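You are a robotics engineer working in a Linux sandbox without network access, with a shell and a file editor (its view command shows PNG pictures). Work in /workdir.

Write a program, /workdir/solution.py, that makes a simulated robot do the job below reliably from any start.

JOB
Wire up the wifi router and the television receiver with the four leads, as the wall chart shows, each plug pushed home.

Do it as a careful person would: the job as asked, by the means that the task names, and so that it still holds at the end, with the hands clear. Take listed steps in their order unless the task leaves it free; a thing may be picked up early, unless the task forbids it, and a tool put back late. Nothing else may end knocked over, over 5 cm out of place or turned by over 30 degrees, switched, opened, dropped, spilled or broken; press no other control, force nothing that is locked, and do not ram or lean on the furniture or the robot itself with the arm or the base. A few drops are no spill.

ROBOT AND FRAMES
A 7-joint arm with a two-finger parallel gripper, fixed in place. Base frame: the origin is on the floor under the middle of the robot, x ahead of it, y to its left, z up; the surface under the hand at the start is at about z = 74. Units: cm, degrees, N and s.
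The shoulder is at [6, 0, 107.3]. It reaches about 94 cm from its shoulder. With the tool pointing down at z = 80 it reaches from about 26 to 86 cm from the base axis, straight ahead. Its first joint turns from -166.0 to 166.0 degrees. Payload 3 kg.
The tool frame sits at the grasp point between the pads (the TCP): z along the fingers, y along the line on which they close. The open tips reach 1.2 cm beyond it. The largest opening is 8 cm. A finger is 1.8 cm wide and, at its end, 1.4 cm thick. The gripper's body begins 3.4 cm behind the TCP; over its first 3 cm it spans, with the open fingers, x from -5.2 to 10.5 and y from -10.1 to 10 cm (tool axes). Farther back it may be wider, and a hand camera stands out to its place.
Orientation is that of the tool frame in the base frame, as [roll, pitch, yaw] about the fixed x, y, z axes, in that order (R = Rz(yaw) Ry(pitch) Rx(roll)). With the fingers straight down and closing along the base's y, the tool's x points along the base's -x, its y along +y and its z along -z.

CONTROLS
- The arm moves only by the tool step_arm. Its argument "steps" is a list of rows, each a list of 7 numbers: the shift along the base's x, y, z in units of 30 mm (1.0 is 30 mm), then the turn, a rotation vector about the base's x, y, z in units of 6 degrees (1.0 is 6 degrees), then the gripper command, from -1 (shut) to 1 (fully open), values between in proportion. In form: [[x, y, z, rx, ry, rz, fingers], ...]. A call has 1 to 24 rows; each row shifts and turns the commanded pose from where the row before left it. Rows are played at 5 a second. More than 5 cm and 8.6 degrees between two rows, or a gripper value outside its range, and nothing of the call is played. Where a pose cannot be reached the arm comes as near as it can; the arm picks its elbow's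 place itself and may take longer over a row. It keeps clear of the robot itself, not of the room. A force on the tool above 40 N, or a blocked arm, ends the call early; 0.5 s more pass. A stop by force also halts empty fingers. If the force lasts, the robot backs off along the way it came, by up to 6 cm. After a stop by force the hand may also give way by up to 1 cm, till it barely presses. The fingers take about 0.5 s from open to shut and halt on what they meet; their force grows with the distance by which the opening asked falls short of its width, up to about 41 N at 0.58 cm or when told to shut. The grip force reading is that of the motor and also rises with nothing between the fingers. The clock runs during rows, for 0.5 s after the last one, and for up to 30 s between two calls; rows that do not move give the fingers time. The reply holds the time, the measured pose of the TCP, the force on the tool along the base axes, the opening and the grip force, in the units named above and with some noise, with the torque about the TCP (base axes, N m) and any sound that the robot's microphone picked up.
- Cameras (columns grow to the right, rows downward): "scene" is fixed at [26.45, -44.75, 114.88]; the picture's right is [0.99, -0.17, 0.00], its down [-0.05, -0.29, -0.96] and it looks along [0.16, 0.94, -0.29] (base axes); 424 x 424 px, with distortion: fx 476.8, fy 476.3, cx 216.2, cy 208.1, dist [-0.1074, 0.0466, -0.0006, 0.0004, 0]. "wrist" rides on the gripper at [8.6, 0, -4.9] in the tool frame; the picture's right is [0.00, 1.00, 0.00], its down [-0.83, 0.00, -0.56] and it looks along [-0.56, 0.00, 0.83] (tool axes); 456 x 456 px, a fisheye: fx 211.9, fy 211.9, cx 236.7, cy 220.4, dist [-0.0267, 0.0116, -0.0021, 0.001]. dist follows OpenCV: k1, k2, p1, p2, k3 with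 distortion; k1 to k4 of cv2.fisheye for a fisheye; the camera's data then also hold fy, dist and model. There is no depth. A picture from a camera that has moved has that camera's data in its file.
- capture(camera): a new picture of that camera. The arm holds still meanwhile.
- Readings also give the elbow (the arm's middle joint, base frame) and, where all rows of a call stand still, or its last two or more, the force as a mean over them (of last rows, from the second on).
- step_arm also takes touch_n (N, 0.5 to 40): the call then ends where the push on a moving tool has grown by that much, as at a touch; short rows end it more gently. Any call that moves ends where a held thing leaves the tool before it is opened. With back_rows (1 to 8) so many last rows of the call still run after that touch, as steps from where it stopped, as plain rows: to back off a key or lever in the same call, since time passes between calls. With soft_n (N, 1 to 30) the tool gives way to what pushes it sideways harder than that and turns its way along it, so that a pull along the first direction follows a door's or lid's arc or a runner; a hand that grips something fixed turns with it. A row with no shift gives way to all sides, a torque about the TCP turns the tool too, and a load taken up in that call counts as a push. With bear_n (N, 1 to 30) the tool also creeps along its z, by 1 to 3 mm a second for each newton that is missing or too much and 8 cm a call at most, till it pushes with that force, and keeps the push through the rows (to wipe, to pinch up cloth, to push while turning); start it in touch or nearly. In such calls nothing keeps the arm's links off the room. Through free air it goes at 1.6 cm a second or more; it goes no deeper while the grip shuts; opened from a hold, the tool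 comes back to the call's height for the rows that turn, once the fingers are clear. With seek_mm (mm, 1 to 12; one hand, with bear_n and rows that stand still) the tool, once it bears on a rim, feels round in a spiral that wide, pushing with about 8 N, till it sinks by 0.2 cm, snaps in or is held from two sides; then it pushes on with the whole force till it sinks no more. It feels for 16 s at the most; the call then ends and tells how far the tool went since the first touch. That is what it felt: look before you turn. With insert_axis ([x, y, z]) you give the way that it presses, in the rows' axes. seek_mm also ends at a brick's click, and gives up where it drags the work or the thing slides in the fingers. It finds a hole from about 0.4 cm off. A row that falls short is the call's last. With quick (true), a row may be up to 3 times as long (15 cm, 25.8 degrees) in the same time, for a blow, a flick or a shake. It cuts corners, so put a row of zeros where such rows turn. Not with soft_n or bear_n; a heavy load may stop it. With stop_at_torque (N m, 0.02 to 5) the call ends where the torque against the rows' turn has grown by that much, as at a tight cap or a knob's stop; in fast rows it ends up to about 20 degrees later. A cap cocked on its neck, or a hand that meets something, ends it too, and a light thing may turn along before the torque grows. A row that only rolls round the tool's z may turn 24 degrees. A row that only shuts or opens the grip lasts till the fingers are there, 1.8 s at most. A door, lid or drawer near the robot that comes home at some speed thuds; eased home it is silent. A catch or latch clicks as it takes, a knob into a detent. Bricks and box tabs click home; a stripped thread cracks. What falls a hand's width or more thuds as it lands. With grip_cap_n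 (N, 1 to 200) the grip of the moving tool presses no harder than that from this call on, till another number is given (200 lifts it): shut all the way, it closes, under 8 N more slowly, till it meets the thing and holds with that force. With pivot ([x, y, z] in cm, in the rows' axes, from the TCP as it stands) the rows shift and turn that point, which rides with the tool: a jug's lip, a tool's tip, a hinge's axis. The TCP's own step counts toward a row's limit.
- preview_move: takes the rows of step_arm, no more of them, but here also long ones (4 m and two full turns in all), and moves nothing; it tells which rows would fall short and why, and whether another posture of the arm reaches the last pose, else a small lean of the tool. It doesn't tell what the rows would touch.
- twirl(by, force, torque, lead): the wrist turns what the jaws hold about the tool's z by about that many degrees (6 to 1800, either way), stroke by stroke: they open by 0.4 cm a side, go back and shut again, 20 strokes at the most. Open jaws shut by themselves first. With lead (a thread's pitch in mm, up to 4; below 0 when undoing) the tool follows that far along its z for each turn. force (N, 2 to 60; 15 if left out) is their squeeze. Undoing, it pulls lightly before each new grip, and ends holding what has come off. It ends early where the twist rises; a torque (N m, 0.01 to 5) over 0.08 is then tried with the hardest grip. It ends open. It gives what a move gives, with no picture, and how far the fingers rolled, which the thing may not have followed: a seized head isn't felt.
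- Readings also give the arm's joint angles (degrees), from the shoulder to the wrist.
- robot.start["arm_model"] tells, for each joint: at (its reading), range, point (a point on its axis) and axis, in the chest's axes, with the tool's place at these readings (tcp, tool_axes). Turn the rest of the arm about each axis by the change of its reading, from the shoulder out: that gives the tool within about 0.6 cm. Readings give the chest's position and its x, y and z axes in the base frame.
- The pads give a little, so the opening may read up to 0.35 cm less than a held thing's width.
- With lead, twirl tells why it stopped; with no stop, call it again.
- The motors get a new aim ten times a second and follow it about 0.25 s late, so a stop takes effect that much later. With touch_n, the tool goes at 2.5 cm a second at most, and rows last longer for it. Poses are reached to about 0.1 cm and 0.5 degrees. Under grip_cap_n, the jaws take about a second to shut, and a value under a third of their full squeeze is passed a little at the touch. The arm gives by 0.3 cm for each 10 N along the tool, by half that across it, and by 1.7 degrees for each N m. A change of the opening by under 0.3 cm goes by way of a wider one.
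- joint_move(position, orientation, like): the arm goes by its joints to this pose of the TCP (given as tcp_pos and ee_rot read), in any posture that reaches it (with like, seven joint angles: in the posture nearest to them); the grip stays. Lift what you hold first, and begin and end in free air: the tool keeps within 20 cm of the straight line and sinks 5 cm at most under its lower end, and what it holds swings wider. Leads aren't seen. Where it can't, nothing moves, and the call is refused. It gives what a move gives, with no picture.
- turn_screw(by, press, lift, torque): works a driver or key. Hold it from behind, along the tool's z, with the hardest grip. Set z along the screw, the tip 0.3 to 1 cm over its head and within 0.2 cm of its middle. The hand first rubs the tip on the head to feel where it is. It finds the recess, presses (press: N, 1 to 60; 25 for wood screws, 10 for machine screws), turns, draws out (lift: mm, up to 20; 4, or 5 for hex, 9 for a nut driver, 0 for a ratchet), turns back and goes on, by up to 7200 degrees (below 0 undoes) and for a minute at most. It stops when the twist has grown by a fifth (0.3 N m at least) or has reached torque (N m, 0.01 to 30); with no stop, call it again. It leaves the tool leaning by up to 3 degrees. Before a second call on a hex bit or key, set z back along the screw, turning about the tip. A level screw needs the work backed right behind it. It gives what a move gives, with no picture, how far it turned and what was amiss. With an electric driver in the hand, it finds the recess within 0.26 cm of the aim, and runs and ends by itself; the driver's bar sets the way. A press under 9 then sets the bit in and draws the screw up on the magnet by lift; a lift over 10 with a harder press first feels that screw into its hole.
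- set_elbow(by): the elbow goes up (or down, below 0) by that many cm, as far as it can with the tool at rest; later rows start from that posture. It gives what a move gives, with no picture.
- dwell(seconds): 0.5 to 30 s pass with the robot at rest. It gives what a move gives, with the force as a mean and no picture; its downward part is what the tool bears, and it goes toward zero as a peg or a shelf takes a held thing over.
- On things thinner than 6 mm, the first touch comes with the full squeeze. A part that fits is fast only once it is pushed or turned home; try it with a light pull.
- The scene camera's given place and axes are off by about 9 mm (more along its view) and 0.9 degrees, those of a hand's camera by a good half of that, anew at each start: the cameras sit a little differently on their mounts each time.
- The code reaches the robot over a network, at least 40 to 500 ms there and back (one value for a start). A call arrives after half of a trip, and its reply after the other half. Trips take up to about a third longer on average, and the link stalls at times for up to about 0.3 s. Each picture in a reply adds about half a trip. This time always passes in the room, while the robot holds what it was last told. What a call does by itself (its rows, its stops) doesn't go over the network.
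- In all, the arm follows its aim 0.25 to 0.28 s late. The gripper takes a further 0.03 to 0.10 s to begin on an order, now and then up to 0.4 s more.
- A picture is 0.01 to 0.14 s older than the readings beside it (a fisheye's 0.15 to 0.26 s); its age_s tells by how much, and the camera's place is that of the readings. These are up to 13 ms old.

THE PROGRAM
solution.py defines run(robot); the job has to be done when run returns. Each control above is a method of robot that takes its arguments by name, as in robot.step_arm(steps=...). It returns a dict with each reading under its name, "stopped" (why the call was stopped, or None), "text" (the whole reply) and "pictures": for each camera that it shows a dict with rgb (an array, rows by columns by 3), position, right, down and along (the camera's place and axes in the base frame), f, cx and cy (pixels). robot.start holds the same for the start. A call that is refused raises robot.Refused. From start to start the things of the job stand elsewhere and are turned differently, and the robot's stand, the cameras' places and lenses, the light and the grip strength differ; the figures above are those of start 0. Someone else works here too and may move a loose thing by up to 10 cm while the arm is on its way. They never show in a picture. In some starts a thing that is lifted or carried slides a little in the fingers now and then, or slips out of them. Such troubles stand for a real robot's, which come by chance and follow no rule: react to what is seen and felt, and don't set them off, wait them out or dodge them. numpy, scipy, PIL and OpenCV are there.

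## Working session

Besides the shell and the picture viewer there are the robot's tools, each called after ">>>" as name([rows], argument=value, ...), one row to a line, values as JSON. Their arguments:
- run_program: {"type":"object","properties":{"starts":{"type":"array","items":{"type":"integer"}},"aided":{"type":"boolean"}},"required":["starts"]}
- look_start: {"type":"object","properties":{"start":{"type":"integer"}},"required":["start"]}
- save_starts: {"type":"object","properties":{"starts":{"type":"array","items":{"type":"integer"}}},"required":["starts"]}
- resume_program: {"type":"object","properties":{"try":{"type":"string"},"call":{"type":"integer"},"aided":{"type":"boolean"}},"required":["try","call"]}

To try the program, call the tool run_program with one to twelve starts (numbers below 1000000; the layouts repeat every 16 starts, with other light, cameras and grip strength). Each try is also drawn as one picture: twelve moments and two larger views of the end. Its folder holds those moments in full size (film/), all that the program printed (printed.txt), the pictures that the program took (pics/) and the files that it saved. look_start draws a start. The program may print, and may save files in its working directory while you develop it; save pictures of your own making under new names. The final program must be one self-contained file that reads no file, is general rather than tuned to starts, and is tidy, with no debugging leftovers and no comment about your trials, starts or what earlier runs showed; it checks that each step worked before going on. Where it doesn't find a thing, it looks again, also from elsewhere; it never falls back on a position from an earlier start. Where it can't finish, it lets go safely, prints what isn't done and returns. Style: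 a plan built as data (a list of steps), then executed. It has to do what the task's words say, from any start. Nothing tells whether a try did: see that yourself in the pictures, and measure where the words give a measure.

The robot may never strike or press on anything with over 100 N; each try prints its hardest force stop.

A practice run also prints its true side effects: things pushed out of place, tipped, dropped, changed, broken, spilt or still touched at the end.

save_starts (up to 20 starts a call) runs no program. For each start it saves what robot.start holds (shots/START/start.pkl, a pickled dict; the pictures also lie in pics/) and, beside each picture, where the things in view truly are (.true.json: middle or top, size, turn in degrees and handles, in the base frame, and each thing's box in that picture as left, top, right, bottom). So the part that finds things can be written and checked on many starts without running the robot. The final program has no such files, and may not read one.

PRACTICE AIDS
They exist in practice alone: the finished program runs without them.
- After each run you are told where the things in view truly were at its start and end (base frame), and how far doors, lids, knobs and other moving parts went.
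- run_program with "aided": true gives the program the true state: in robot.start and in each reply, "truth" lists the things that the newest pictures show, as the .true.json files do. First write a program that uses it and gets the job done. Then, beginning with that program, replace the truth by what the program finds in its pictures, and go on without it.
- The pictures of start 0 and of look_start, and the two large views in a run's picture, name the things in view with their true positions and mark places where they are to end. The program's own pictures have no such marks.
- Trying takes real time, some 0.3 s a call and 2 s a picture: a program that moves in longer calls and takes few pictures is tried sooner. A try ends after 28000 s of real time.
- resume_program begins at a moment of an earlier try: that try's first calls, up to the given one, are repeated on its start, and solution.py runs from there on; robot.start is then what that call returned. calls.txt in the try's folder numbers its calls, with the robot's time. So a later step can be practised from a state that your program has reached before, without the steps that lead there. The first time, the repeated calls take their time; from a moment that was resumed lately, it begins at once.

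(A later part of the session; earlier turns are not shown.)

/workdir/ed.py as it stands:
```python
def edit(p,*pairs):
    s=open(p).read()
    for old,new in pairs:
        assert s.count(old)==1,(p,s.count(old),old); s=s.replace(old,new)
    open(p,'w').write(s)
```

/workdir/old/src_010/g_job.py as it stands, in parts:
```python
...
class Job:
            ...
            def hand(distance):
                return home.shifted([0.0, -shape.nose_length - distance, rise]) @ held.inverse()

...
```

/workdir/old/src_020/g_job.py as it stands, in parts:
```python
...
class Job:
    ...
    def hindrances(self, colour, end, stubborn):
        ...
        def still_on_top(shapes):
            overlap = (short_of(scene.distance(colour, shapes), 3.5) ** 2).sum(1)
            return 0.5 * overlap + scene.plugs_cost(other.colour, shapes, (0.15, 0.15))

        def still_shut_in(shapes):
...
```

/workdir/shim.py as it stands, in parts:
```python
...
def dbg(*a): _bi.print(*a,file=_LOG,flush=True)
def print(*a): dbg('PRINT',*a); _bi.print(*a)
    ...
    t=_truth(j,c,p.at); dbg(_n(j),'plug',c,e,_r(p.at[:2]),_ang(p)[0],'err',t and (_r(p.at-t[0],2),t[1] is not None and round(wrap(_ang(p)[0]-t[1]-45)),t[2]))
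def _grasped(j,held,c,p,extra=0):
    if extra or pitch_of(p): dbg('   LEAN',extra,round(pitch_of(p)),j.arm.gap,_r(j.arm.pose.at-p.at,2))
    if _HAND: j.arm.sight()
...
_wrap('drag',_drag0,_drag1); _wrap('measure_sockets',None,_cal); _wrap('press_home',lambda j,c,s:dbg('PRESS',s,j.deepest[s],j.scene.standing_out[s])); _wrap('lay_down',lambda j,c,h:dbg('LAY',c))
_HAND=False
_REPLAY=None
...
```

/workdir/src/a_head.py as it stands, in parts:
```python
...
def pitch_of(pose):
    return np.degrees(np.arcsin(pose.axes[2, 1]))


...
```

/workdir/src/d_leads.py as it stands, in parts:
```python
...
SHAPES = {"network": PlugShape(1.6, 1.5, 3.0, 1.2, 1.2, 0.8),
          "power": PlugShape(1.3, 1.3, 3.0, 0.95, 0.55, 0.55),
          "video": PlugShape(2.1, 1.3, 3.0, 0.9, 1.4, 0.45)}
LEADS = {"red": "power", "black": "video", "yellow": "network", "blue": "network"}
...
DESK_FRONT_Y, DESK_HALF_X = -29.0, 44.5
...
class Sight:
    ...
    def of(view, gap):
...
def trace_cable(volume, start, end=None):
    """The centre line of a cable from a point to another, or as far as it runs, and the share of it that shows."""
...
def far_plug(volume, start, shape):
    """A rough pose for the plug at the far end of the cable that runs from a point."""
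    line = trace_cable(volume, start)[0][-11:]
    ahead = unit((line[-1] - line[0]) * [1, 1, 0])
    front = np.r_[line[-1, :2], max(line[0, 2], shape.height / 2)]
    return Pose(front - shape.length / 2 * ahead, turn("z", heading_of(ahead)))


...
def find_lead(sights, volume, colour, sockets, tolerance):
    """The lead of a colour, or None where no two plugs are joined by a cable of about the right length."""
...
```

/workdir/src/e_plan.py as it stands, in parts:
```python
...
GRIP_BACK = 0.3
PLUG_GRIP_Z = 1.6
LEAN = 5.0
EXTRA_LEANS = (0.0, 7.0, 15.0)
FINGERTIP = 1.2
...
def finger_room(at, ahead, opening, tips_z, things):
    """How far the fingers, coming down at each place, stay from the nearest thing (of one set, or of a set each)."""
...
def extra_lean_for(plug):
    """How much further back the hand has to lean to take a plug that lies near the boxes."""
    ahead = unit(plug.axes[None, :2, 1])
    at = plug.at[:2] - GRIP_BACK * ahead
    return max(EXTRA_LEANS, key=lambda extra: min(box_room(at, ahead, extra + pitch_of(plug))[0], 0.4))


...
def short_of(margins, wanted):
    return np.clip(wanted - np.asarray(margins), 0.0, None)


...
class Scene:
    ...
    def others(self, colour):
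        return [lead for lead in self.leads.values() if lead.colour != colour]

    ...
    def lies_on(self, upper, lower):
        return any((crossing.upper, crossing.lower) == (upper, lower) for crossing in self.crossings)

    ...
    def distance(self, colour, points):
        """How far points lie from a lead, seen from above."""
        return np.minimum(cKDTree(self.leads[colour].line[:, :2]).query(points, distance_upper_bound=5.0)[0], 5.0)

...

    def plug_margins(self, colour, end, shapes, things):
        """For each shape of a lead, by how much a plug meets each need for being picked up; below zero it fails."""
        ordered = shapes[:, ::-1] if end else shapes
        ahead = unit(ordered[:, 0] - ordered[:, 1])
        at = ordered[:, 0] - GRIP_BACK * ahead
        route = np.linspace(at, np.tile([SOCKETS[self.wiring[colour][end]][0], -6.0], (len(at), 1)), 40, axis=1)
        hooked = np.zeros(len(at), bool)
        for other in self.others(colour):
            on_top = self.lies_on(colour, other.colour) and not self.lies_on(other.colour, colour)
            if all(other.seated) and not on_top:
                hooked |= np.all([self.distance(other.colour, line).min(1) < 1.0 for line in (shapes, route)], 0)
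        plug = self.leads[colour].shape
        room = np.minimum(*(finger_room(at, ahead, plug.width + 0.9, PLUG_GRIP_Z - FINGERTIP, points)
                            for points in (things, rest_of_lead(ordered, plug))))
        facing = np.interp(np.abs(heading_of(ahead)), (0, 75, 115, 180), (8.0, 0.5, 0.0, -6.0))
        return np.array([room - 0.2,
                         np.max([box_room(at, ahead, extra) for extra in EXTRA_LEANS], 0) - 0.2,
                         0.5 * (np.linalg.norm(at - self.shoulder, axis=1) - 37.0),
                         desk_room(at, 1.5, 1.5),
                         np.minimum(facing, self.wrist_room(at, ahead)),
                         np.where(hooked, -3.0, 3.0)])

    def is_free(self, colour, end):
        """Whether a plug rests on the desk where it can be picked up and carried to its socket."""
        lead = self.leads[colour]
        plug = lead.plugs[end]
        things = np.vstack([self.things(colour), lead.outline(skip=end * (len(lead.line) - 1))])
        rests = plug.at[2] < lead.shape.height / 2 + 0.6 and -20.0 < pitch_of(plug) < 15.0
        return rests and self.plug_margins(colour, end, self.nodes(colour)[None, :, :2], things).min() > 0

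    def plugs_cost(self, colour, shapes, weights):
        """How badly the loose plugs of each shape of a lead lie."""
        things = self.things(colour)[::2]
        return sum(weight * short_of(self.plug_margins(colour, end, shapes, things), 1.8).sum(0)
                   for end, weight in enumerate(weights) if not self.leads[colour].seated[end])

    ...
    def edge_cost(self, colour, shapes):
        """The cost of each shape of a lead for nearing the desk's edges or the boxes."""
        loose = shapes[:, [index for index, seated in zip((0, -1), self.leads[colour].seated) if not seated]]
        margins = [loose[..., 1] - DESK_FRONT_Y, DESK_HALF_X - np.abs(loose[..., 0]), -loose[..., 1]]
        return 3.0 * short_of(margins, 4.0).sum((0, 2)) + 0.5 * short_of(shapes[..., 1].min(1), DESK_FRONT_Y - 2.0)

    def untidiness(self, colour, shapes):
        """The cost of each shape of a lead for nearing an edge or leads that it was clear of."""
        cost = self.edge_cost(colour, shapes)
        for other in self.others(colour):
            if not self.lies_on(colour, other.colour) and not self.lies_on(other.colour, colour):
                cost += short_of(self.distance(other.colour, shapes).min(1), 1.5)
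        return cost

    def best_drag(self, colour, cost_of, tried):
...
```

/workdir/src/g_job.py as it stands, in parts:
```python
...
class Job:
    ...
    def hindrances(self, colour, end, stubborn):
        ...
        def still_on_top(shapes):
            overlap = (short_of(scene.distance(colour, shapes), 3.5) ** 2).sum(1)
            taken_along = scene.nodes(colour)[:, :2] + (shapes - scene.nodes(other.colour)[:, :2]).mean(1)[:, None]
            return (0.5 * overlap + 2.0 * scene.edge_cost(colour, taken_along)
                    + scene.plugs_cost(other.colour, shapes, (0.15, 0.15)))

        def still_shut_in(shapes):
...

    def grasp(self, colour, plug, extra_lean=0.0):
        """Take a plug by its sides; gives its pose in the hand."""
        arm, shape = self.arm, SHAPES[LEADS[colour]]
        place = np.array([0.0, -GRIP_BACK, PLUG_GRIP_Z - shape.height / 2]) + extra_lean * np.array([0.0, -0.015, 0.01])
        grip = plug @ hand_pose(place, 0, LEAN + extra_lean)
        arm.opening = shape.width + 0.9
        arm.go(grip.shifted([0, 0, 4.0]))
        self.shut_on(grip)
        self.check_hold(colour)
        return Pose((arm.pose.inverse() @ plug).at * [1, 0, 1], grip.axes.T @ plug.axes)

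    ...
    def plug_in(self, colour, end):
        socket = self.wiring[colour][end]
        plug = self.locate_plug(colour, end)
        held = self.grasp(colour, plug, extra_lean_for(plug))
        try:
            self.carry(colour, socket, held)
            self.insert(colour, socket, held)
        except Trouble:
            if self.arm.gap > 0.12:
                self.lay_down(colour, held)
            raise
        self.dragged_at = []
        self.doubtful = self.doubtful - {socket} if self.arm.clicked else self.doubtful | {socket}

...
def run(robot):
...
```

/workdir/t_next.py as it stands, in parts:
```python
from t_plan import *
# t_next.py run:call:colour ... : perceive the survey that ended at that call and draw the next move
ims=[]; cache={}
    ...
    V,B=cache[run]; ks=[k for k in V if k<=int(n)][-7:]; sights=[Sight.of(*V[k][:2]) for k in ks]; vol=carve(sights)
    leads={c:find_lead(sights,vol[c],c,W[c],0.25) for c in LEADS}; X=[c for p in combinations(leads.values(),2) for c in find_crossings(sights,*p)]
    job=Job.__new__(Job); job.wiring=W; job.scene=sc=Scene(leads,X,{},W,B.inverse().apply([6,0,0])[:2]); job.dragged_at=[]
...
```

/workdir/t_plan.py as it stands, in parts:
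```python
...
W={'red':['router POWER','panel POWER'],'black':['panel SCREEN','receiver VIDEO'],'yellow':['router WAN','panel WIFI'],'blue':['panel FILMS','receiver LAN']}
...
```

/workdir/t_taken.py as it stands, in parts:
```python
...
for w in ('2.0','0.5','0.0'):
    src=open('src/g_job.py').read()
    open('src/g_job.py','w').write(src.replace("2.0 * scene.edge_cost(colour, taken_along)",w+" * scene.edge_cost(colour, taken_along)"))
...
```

View /workdir/v/a.png

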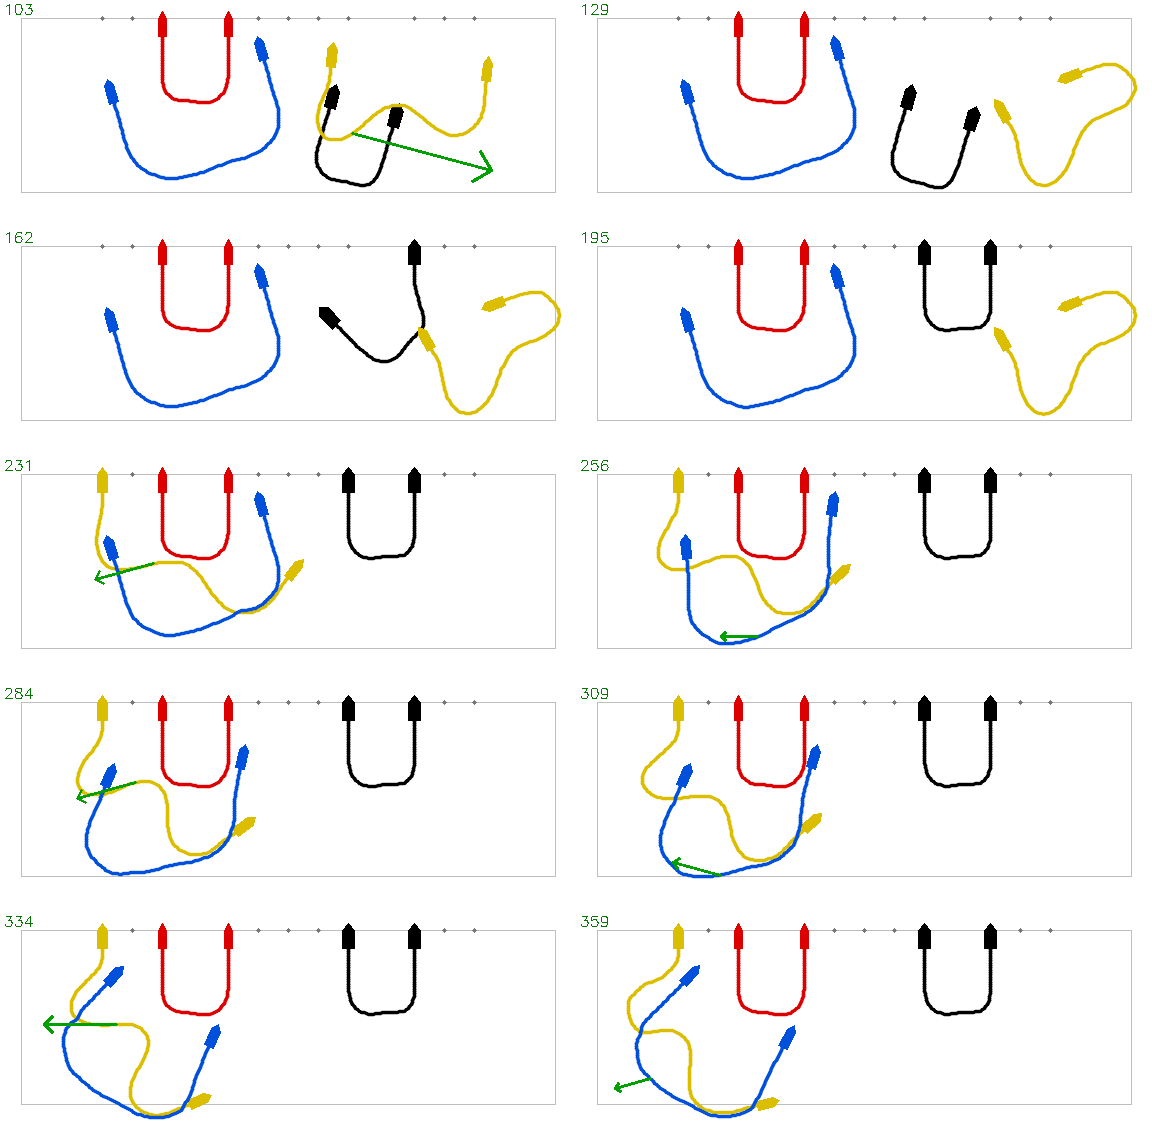

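```bash
cd /workdir && python t_lost.py runs/023_start235 yellow 400 7; for s in 187 203 219 251 267 142; do echo == $s; grep "hindered\|drag (\|PRINT\|SHORT\|PRESS\|LEAN" runs/023_start$s/dbg.txt | cut -c1-120; done
```

```text
[401, 403, 405, 407, 409, 411, 413]
spot [-31.   -1.8   3. ] [-180.    0.    0.] [-30.9  -1.9   3.8] [-178.3    4.2   -3.5] [0.78 0.72 0.71]
spot [-31.6  -6.4   2.2] [170.   0.   0.] [-31.7  -6.5   2.5] [163.  -18.4 -13.7] [0.38 0.23 0.12]
spot [-34.6 -10.8   2.3] [140.   0.   0.] [-34.6 -10.9   2.4] [145.5  -1.8 -18.4] [0.37 0.31 0.2 ]
0 [([-31.0, -1.5, 3.6], np.float64(-0.0)), ([-25.3, -28.1, 2.2], np.float64(-20.6))] 1.0 0.7
== 187
   hindered black 1 False move yellow still_on_top [-0.5, 12.3, 4.0, 10.6, 6.4, 3.0]
[103 200s] drag ('yellow', [13.5, -16.9, 0.3], -49, 10.0, 0.0, [19.3, -5.2])
   hindered black 1 False move black still_awkward [-1.4, 7.8, 4.3, 10.8, 2.8, 3.0]
[162 331s] drag ('black', [7.7, -19.3, 0.5], 17, 0.3, 0.0, [2.8, 2.8])
   hindered black 1 False move yellow still_beside [-1.2, 6.2, 5.3, 11.2, 0.9, 3.0]
[187 379s] drag ('yellow', [24.2, -26.5, 0.6], 35, 10.0, 0.0, [-10.0, 0.0])
   hindered black 1 False move black still_awkward [-0.2, 6.7, 5.3, 11.0, 1.5, 3.0]
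[213 440s] drag ('black', [19.6, -18.3, 0.3], -66, 0.3, 0.0, [2.8, 2.8])
PRESS panel SCREEN -0.24999999999999978 -0.19999999999999973
   hindered yellow 0 False move yellow still_awkward [-1.0, 6.4, 6.7, 16.1, 5.8, 3.0]
[295 611s] drag ('yellow', [14.8, -16.6, 0.3], -40, 10.0, 0.0, [-0.0, -6.0])
   hindered yellow 1 False move yellow still_awkward [-1.2, 10.3, 2.4, 9.5, 3.9, 3.0]
[355 759s] drag ('yellow', [-22.7, -15.1, 0.5], 100, 4.0, 0.0, [-9.7, -2.6])
   hindered yellow 1 False move blue still_beside [-1.4, 15.0, 0.5, 4.1, 3.3, 3.0]
[380 815s] drag ('blue', [-29.4, -18.9, 0.3], 0, 0.3, 0.0, [-8.7, -5.0])
PRESS router WAN 0.12500000000000056 0.15000000000000058
   hindered blue 1 False move blue still_awkward [-1.4, 1.9, 8.3, 20.5, 5.8, -3.0]
[463 992s] drag ('blue', [-10.1, -17.8, 0.3], -26, 0.3, 0.0, [9.7, -2.6])
PRINT Done: all eight plugs are home.
== 203
   hindered black 1 False move yellow still_on_top [-0.5, 12.3, 4.1, 10.5, 6.3, 3.0]
[109 181s] drag ('yellow', [13.4, -16.9, 0.3], -49, 10.0, 0.0, [19.3, -5.2])
PRESS panel SCREEN 0.3 0.3750000000000008
PRESS router WAN 0.3 0.47500000000000087
   hindered blue 1 False move blue still_awkward [-1.5, 1.3, 8.8, 21.7, 7.1, -3.0]
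[318 607s] drag ('blue', [-11.6, -23.8, 0.4], 107, 4.0, 0.0, [13.5, -3.6])
PRINT Done: all eight plugs are home.
== 219
   hindered black 1 False move yellow still_on_top [-0.5, 12.3, 4.1, 10.5, 6.4, 3.0]
[103 185s] drag ('yellow', [13.4, -16.9, 0.3], -49, 10.0, 0.0, [19.3, -5.2])
   hindered black 1 False move black still_awkward [-1.2, 7.8, 4.6, 11.0, 3.0, 3.0]
[162 307s] drag ('black', [14.8, -20.1, 0.3], -61, 4.0, 0.0, [-3.9, -1.0])
PRESS panel SCREEN -0.1749999999999997 -0.12499999999999967
   hindered yellow 0 False move yellow still_awkward [-0.0, 9.7, 6.3, 13.4, 7.2, 3.0]
[244 468s] drag ('yellow', [32.8, -19.3, 0.3], -41, 4.0, 0.0, [-5.7, -5.7])
   hindered yellow 1 False move yellow still_awkward [-1.2, 10.3, 2.5, 9.6, 4.0, 3.0]
[306 610s] drag ('yellow', [-22.9, -15.3, 0.5], 100, 4.0, 0.0, [-9.7, -2.6])
   hindered yellow 1 False move blue still_beside [-1.2, 15.1, 0.6, 4.2, 3.5, 3.0]
[331 662s] drag ('blue', [-29.5, -18.9, 0.3], 6, 0.3, 0.0, [-8.7, -5.0])
PRESS router WAN 0.12500000000000056 0.15000000000000058
   hindered blue 1 False move blue still_awkward [-1.5, 1.4, 8.6, 21.0, 5.8, -3.0]
[414 828s] drag ('blue', [-9.7, -17.3, 0.3], -26, 0.3, 0.0, [9.7, -2.6])
PRINT Done: all eight plugs are home.
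== 251
   hindered black 1 False move yellow still_on_top [-0.5, 12.2, 4.1, 10.6, 6.4, 3.0]
[109 202s] drag ('yellow', [13.4, -16.9, 0.3], -49, 10.0, 0.0, [19.3, -5.2])
   hindered black 0 False move yellow still_on_top [3.8, 9.1, 4.5, 13.7, 6.3, 3.0]
[135 263s] drag ('yellow', [33.1, -19.4, 0.3], -40, 10.0, 0.0, [6.9, -4.0])
   hindered yellow 1 False move yellow still_awkward [-1.2, 10.2, 2.5, 9.5, 3.8, 3.0]
[263 549s] drag ('yellow', [-23.0, -15.3, 0.4], 100, 4.0, 0.0, [-9.7, -2.6])
   hindered yellow 1 False move blue still_beside [-1.4, 15.1, 0.5, 3.8, 3.1, 3.0]
[288 602s] drag ('blue', [-29.2, -18.8, 0.4], 1, 0.3, 0.0, [-8.7, -5.0])
PRESS router WAN 0.12500000000000056 0.12500000000000056
   hindered blue 1 False move blue still_awkward [-1.5, 1.7, 8.4, 20.7, 5.8, -3.0]
[371 784s] drag ('blue', [-9.9, -17.7, 0.3], -25, 0.3, 0.0, [2.6, -9.7])
PRINT Done: all eight plugs are home.
== 267
   hindered black 1 False move yellow still_on_top [-0.5, 12.3, 4.1, 10.5, 6.3, 3.0]
[103 180s] drag ('yellow', [13.5, -16.9, 0.3], -47, 10.0, 0.0, [19.3, -5.2])
   hindered yellow 1 False move yellow still_awkward [-0.7, 9.2, 3.0, 10.6, 3.9, 3.0]
[231 447s] drag ('yellow', [-22.4, -14.9, 0.4], 103, 4.0, 0.0, [-9.7, -2.6])
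   hindered yellow 1 False move blue still_beside [-1.2, 8.9, 2.9, 9.8, 2.9, 3.0]
[256 497s] drag ('blue', [-29.6, -18.9, 0.3], 0, 0.3, 0.0, [-5.7, -5.7])
   hindered yellow 1 False move yellow still_awkward [-1.2, 9.9, 2.3, 8.2, 2.2, 3.0]
[281 542s] drag ('yellow', [-18.7, -18.2, 0.3], 7, 0.3, 0.0, [3.9, 1.0])
   hindered yellow 1 False move blue still_beside [-1.2, 10.6, 2.0, 8.0, 2.8, 3.0]
[306 588s] drag ('blue', [-15.5, -26.3, 0.3], -65, 0.3, 0.0, [-5.2, 3.0])
   hindered yellow 1 False move yellow still_awkward [-1.0, 10.1, 2.1, 7.5, 1.3, 3.0]
[331 634s] drag ('yellow', [-24.5, -10.4, 0.4], -56, 0.3, 0.0, [-18.0, 0.0])
   hindered yellow 1 False move blue still_beside [-0.7, 13.6, 6.3, 9.5, 7.1, 3.0]
[356 685s] drag ('blue', [-39.7, -28.0, 0.4], 26, 0.3, -45.0, [3.5, 2.0])
   hindered yellow 1 False move yellow still_awkward [-1.3, 14.9, 4.4, 7.8, 6.0, 3.0]
[382 731s] drag ('yellow', [-30.5, -21.8, 0.8], 34, 4.0, 0.0, [-6.9, 4.0])
PRESS router WAN 0.10000000000000053 0.1750000000000006
   hindered blue 1 False move blue still_awkward [-1.6, 0.7, 11.1, 22.2, 6.8, -3.0]
[466 899s] drag ('blue', [-17.0, -18.1, 0.3], -3, 0.3, 0.0, [23.2, -6.2])
PRINT Done: all eight plugs are home.
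== 142
   hindered black 0 False move black still_awkward [-0.1, 4.3, 5.9, 15.4, 3.9, 3.0]
[70 114s] drag ('black', [11.5, -15.3, 0.3], 41, 4.0, 0.0, [2.0, 0.0])
PRESS receiver VIDEO -0.1749999999999997 -0.1749999999999997
   hindered red 0 False move red still_awkward [-0.1, 11.8, 8.0, 10.5, 5.3, 3.0]
[152 265s] drag ('red', [-14.3, -20.9, 0.4], -23, 4.0, 0.0, [-20.0, 0.0])
   hindered red 0 False move red still_awkward [-0.5, 5.1, 14.1, 12.2, 0.8, 3.0]
   hindered yellow 0 False move yellow still_awkward [-1.5, 6.8, 6.9, 16.7, 7.9, -3.0]
[313 580s] drag ('yellow', [6.7, -23.9, 0.4], 32, 0.3, 0.0, [-13.5, -3.6])
   hindered yellow 1 False move yellow still_awkward [-0.4, 2.1, 6.3, 16.2, 2.4, -3.0]
[372 695s] drag ('yellow', [-11.4, -17.4, 0.4], 73, 4.0, 0.0, [-7.7, -2.1])
PRESS router WAN 0.10000000000000053 0.12500000000000056
PRINT Done: all eight plugs are home.
```

View /workdir/v/a.png

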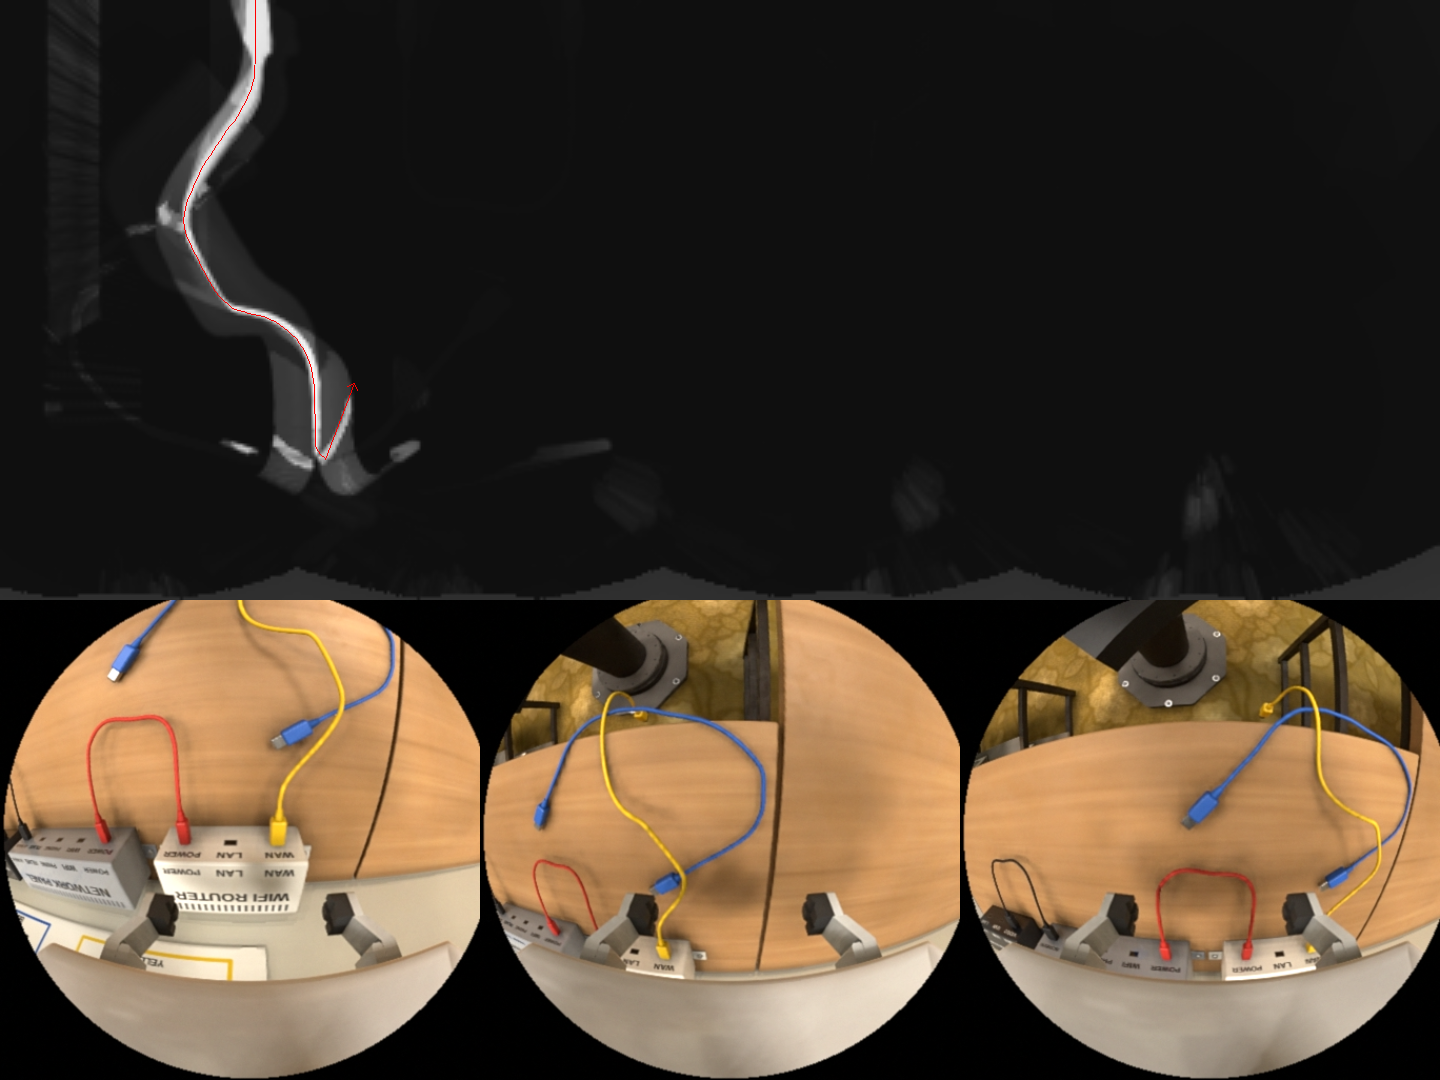

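```bash
cd /workdir && python - <<'E'
from ed import edit
edit('src/d_leads.py',
("""    \"\"\"A rough pose for the plug at the far end of the cable that runs from a point.\"\"\"
    line = trace_cable(volume, start)[0][-11:]
""","""    \"\"\"A rough pose for the plug at the far end of the cable that runs from a point, or where it hangs off the desk.\"\"\"
    line = trace_cable(volume, start)[0]
    hanging = line[:, 1] < DESK_FRONT_Y - 1.0
    line = (line[:max(hanging.argmax(), 2)] if hanging[-20:].any() else line)[-11:]
"""))
edit('src/e_plan.py',
("""PLUG_GRIP_Z = 1.6
""","""PLUG_GRIP_Z = 1.6
OVER_CABLE = 0.3
"""),
("""    def plug_margins(self, colour, end, shapes, things):
""","""    def plug_margins(self, colour, end, shapes, things, tips_z=PLUG_GRIP_Z - FINGERTIP):
"""),
("""        room = np.minimum(*(finger_room(at, ahead, plug.width + 0.9, PLUG_GRIP_Z - FINGERTIP, points)
""","""        room = np.minimum(*(finger_room(at, ahead, plug.width + 0.9, tips_z, points)
"""),
("""    def is_free(self, colour, end):
        \"\"\"Whether a plug rests on the desk where it can be picked up and carried to its socket.\"\"\"
""","""    def is_free(self, colour, end, over_cables=True):
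        \"\"\"Whether a plug can be picked up and carried to its socket, with the fingertips above flat cables or not.\"\"\"
"""),
("""        return rests and self.plug_margins(colour, end, self.nodes(colour)[None, :, :2], things).min() > 0
""","""        tips_z = PLUG_GRIP_Z - FINGERTIP + 2 * OVER_CABLE * over_cables
        return rests and self.plug_margins(colour, end, self.nodes(colour)[None, :, :2], things, tips_z).min() > 0
"""),
("""        \"\"\"The cost of each shape of a lead for nearing an edge or leads that it was clear of.\"\"\"
        cost = self.edge_cost(colour, shapes)
        for other in self.others(colour):
            if not self.lies_on(colour, other.colour) and not self.lies_on(other.colour, colour):
                cost += short_of(self.distance(other.colour, shapes).min(1), 1.5)
        return cost
""","""        \"\"\"The cost of each shape of a lead for nearing an edge or other leads, or taking those it crosses along.\"\"\"
        cost, nodes = self.edge_cost(colour, shapes), self.nodes(colour)[:, :2]
        for other in self.others(colour):
            if not self.lies_on(colour, other.colour) and not self.lies_on(other.colour, colour):
                cost += short_of(self.distance(other.colour, shapes).min(1), 1.5)
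            elif not all(other.seated):
                theirs = self.nodes(other.colour)[:, :2]
                cost += self.edge_cost(other.colour, theirs + (shapes - nodes)[:, cKDTree(nodes).query(theirs)[1]])
        return cost
"""))
edit('src/g_job.py',
("""            taken_along = scene.nodes(colour)[:, :2] + (shapes - scene.nodes(other.colour)[:, :2]).mean(1)[:, None]
            return (0.5 * overlap + 2.0 * scene.edge_cost(colour, taken_along)
                    + scene.plugs_cost(other.colour, shapes, (0.15, 0.15)))
""","""            return 0.5 * overlap + scene.plugs_cost(other.colour, shapes, (0.15, 0.15))
"""),
("""    def grasp(self, colour, plug, extra_lean=0.0):
        \"\"\"Take a plug by its sides; gives its pose in the hand.\"\"\"
        arm, shape = self.arm, SHAPES[LEADS[colour]]
        place = np.array([0.0, -GRIP_BACK, PLUG_GRIP_Z - shape.height / 2]) + extra_lean * np.array([0.0, -0.015, 0.01])
""","""    def grasp(self, colour, plug, extra_lean=0.0, higher=0.0):
        \"\"\"Take a plug by its sides; gives its pose in the hand.\"\"\"
        arm, shape = self.arm, SHAPES[LEADS[colour]]
        place = (0.0, -GRIP_BACK - 0.015 * extra_lean, PLUG_GRIP_Z - shape.height / 2 + higher + 0.01 * extra_lean)
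"""),
("""        held = self.grasp(colour, plug, extra_lean_for(plug))
""","""        higher = 0.0 if self.scene.is_free(colour, end, over_cables=False) else OVER_CABLE
        held = self.grasp(colour, plug, extra_lean_for(plug), higher)
"""))
edit('shim.py',("def _grasped(j,held,c,p,extra=0):\n    if extra or pitch_of(p): dbg('   LEAN',extra,round(pitch_of(p)),","def _grasped(j,held,c,p,extra=0,higher=0):\n    if extra or higher or pitch_of(p): dbg('   LEAN',extra,'higher',higher,round(pitch_of(p)),"))
edit('t_next.py',("W[c],0.25)","W[c],0.25) or find_lead(sights,vol[c],c,W[c],0.55)"))
E
python t_next.py 023_start235:103:black 023_start235:231:yellow 023_start235:309:yellow 023_start235:359:yellow 023_start235:413:yellow 023_start187:162:black 023_start187:355:yellow 023_start267:382:yellow 021_start139:103:black 023_start142:152:red
```

```text
023_start235:103:black ['yel>bla'] end 1 free True [-0.5 12.2  4.  10.6  6.4  3. ] lean 0.0
     yellow still_on_top (array([ 22.8, -16.9,   0.4]), 10.0, 0.0, array([-12.1,   7. ]))
023_start235:231:yellow ['yel>blu', 'yel>blu'] end 1 free True [-0.7  8.9  3.2 11.1  4.1  3. ] lean 0.0
023_start235:309:yellow ['yel>blu', 'yel>blu'] end 1 free True [-1.2 12.1  2.1  7.1  3.3  3. ] lean 0.0
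023_start235:359:yellow ['yel>blu'] end 1 free False [-1.3 18.6  3.4 -1.1 -6.9  3. ] lean 0.0
     yellow still_awkward (array([-29.2, -25.1,   0.3]), 4.0, 0.0, array([ 6. , 10.4]))
023_start235:413:yellow ['yel>blu'] end 1 free False [  0.6  16.9   3.5  -0.5 -11.    3. ] lean 0.0
     yellow still_awkward (array([-35.4, -15.8,   4.4]), 4.0, 0.0, array([7.1, 7.1]))
023_start187:162:black ['yel>bla'] end 1 free False [-1.4  7.8  4.3 10.8  2.8  3. ] lean 0.0
     black still_awkward (array([  7.7, -19.3,   0.5]), 0.3, 0.0, array([2.8, 2.8]))
023_start187:355:yellow ['yel>blu', 'yel>blu'] end 1 free True [-1.2 10.3  2.4  9.5  3.9  3. ] lean 0.0
023_start267:382:yellow ['red>blu', 'yel>blu', 'yel>blu', 'yel>blu'] end 1 free True [-1.3 14.9  4.4  7.8  6.   3. ] lean 0.0
021_start139:103:black ['yel>bla'] end 1 free True [-0.5 12.3  4.1 10.5  6.4  3. ] lean 0.0
     yellow still_on_top (array([ 22.8, -17. ,   0.4]), 10.0, 0.0, array([-12.1,   7. ]))
023_start142:152:red [] end 0 free True [-0.1 11.8  8.  10.5  5.3  3. ] lean 0.0
```

View /workdir/v/a.png

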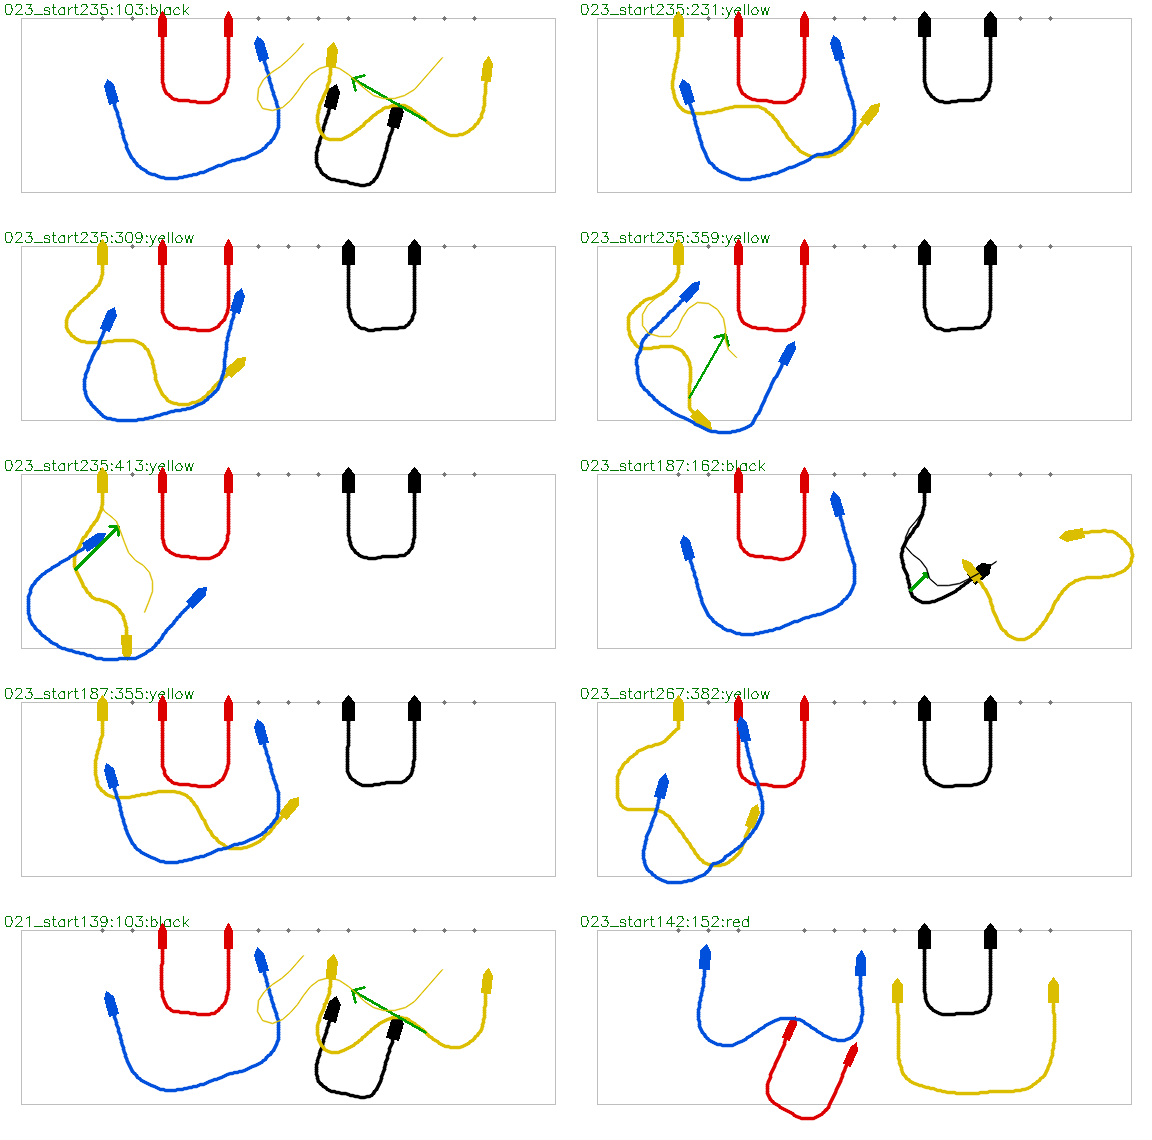

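```bash
cd /workdir && cat > t_var.py <<'E'
import sys,subprocess,cv2,numpy as np
# t_var.py : variants of the source, each drawn on the same cases
cases='023_start235:103:black 021_start139:103:black 023_start251:135:black 023_start187:109:black'.split()
A="cost += self.edge_cost(other.colour,"; Bq="short_of(scene.distance(colour, shapes), 3.5)"
variants=[(0.3,3.5),(0.3,4.8),(0.15,4.8),(1.0,4.8)]
ims=[]
for w,c in variants:
    e,j=open('src/e_plan.py').read(),open('src/g_job.py').read()
    open('src/e_plan.py','w').write(e.replace(A,f"cost += {w} * self.edge_cost(other.colour,")); open('src/g_job.py','w').write(j.replace(Bq,f"short_of(scene.distance(colour, shapes), {c})"))
    try:
        out=subprocess.run(['python','t_next.py',*cases],capture_output=True,text=True); print(w,c); print('\n'.join(l for l in out.stdout.split('\n') if 'still' in l),out.stderr[-300:]); ims.append(cv2.imread('v/a.png'))
    finally: open('src/e_plan.py','w').write(e); open('src/g_job.py','w').write(j)
cv2.imwrite('v/a.png',np.vstack(ims))
E
python t_var.py
```

```text
0.3 3.5
     yellow still_on_top (array([  7.3, -20.1,   0.5]), 10.0, 0.0, array([17.4, -4.7]))
     yellow still_on_top (array([ 13.4, -16.9,   0.3]), 10.0, 0.0, array([19.3, -5.2]))
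     yellow still_on_top (array([ 33.1, -19.4,   0.3]), 10.0, 0.0, array([ 6.9, -4. ]))
     yellow still_on_top (array([ 13.5, -16.9,   0.4]), 10.0, 0.0, array([19.3, -5.2])) 
0.3 4.8
     yellow still_on_top (array([ 10.7, -19.1,   0.4]), 10.0, 0.0, array([21.3, -5.7]))
     yellow still_on_top (array([ 10.6, -19.2,   0.4]), 10.0, 0.0, array([21.3, -5.7]))
     yellow still_on_top (array([ 33.1, -19.4,   0.3]), 10.0, 0.0, array([ 6.9, -4. ]))
     yellow still_on_top (array([ 10.7, -19.1,   0.4]), 10.0, 0.0, array([21.3, -5.7])) 
0.15 4.8
     yellow still_on_top (array([ 10.7, -19.1,   0.4]), 10.0, 0.0, array([21.3, -5.7]))
     yellow still_on_top (array([ 10.6, -19.2,   0.4]), 10.0, 0.0, array([21.3, -5.7]))
     yellow still_on_top (array([ 33.1, -19.4,   0.3]), 10.0, 0.0, array([ 6.9, -4. ]))
     yellow still_on_top (array([ 10.7, -19.1,   0.4]), 10.0, 0.0, array([21.3, -5.7])) 
1.0 4.8
     yellow still_on_top (array([ 10.7, -19.1,   0.4]), 10.0, 0.0, array([-42.,   0.]))
     yellow still_on_top (array([ 10.6, -19.2,   0.4]), 10.0, 0.0, array([-42.,   0.]))
     yellow still_on_top (array([ 33.1, -19.4,   0.3]), 10.0, 0.0, array([ 6.9, -4. ]))
     yellow still_on_top (array([ 10.7, -19.1,   0.4]), 10.0, 0.0, array([-42.,   0.])) 
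```

View /workdir/v/a.png

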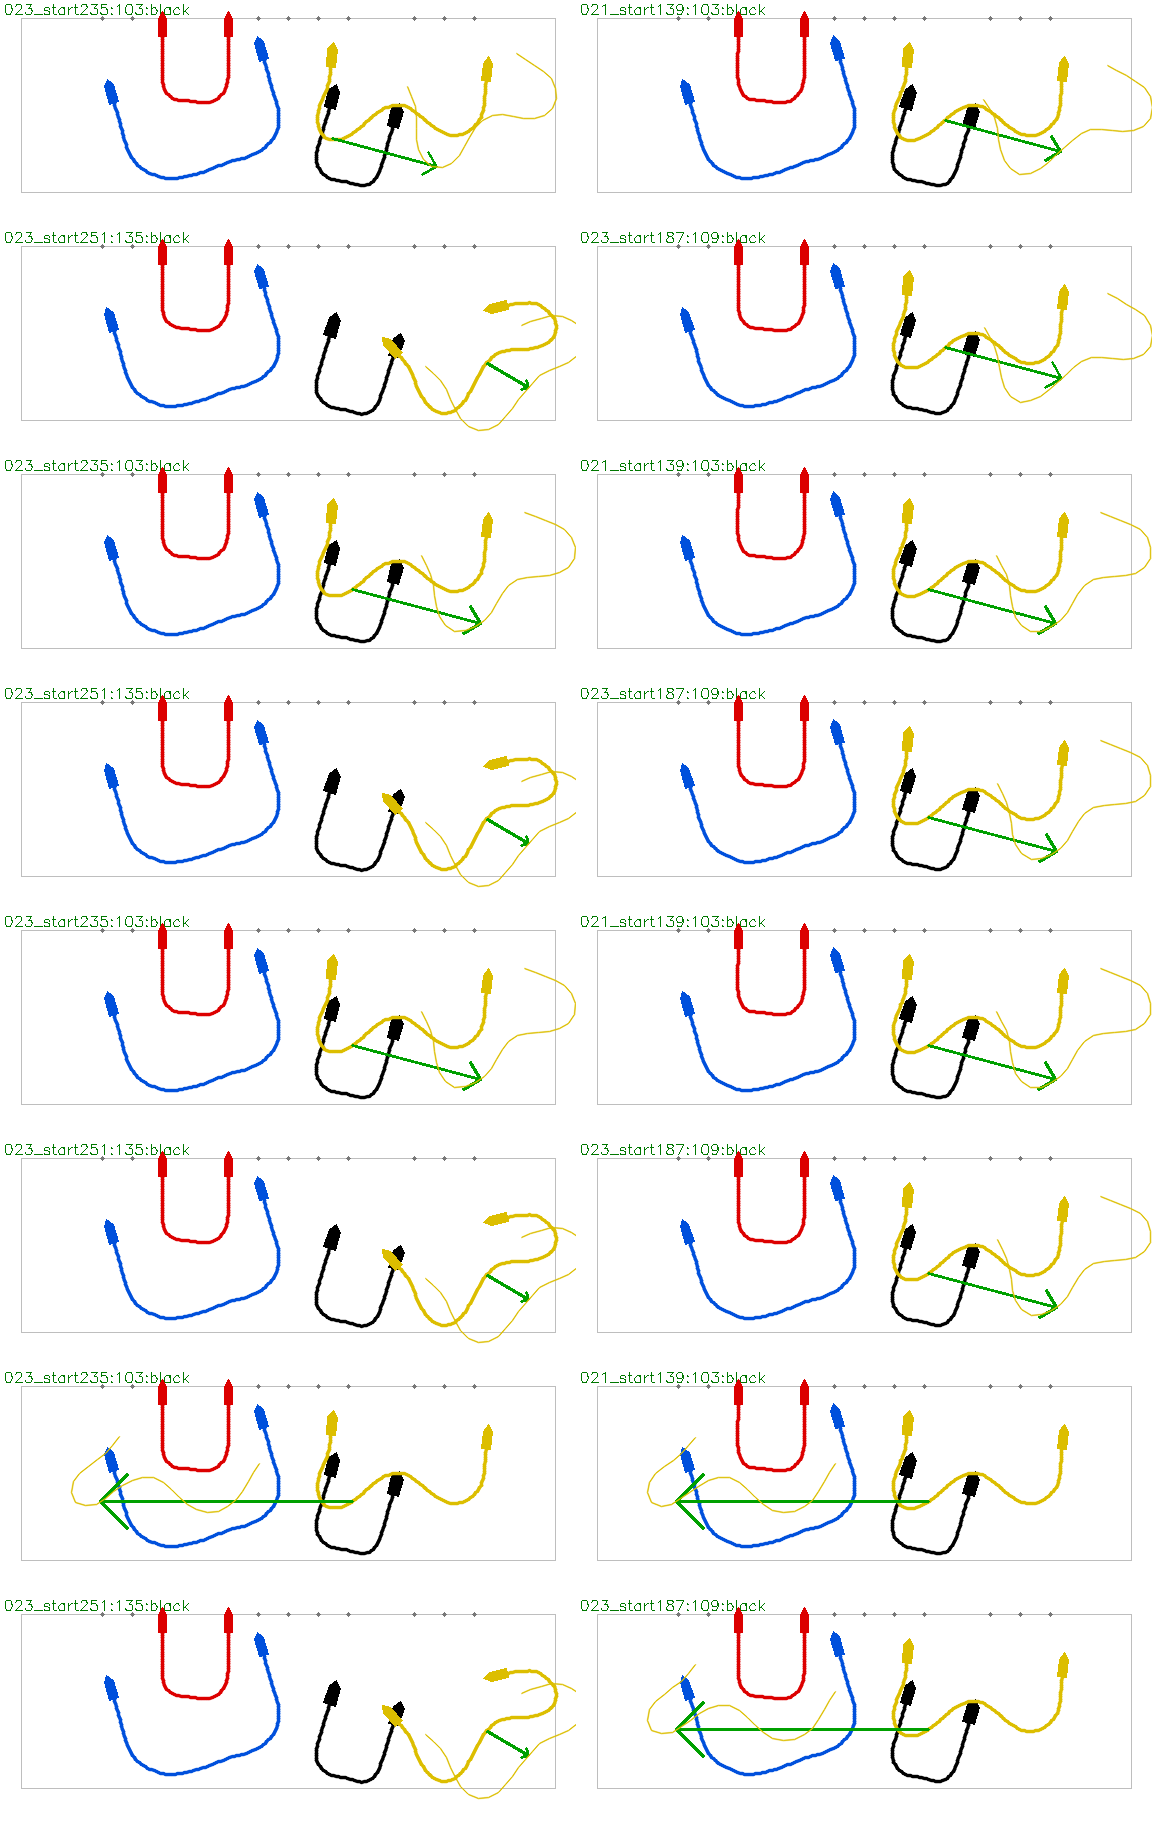

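```bash
cd /workdir && python - <<'E'
from ed import edit
edit('src/e_plan.py',("""                cost += self.edge_cost(other.colour, theirs + (shapes - nodes)[:, cKDTree(nodes).query(theirs)[1]])
""","""                taken_along = theirs + (shapes - nodes)[:, cKDTree(nodes).query(theirs)[1]]
                cost += (1.0 if self.lies_on(other.colour, colour) else 0.25) * self.edge_cost(other.colour, taken_along)
"""))
edit('src/g_job.py',("short_of(scene.distance(colour, shapes), 3.5)","short_of(scene.distance(colour, shapes), 4.8)"))
E
cat src/*.py | awk 'length>120{print NR": "length}'; cat src/*.py shim.py | sed 's/^_HAND=False/_HAND=True/; s/higher = 0.0 if self.scene.is_free(colour, end, over_cables=False) else OVER_CABLE/higher = OVER_CABLE/' > solution.py; grep -c "higher = OVER_CABLE" solution.py
```

```text
1017: 121
1
```

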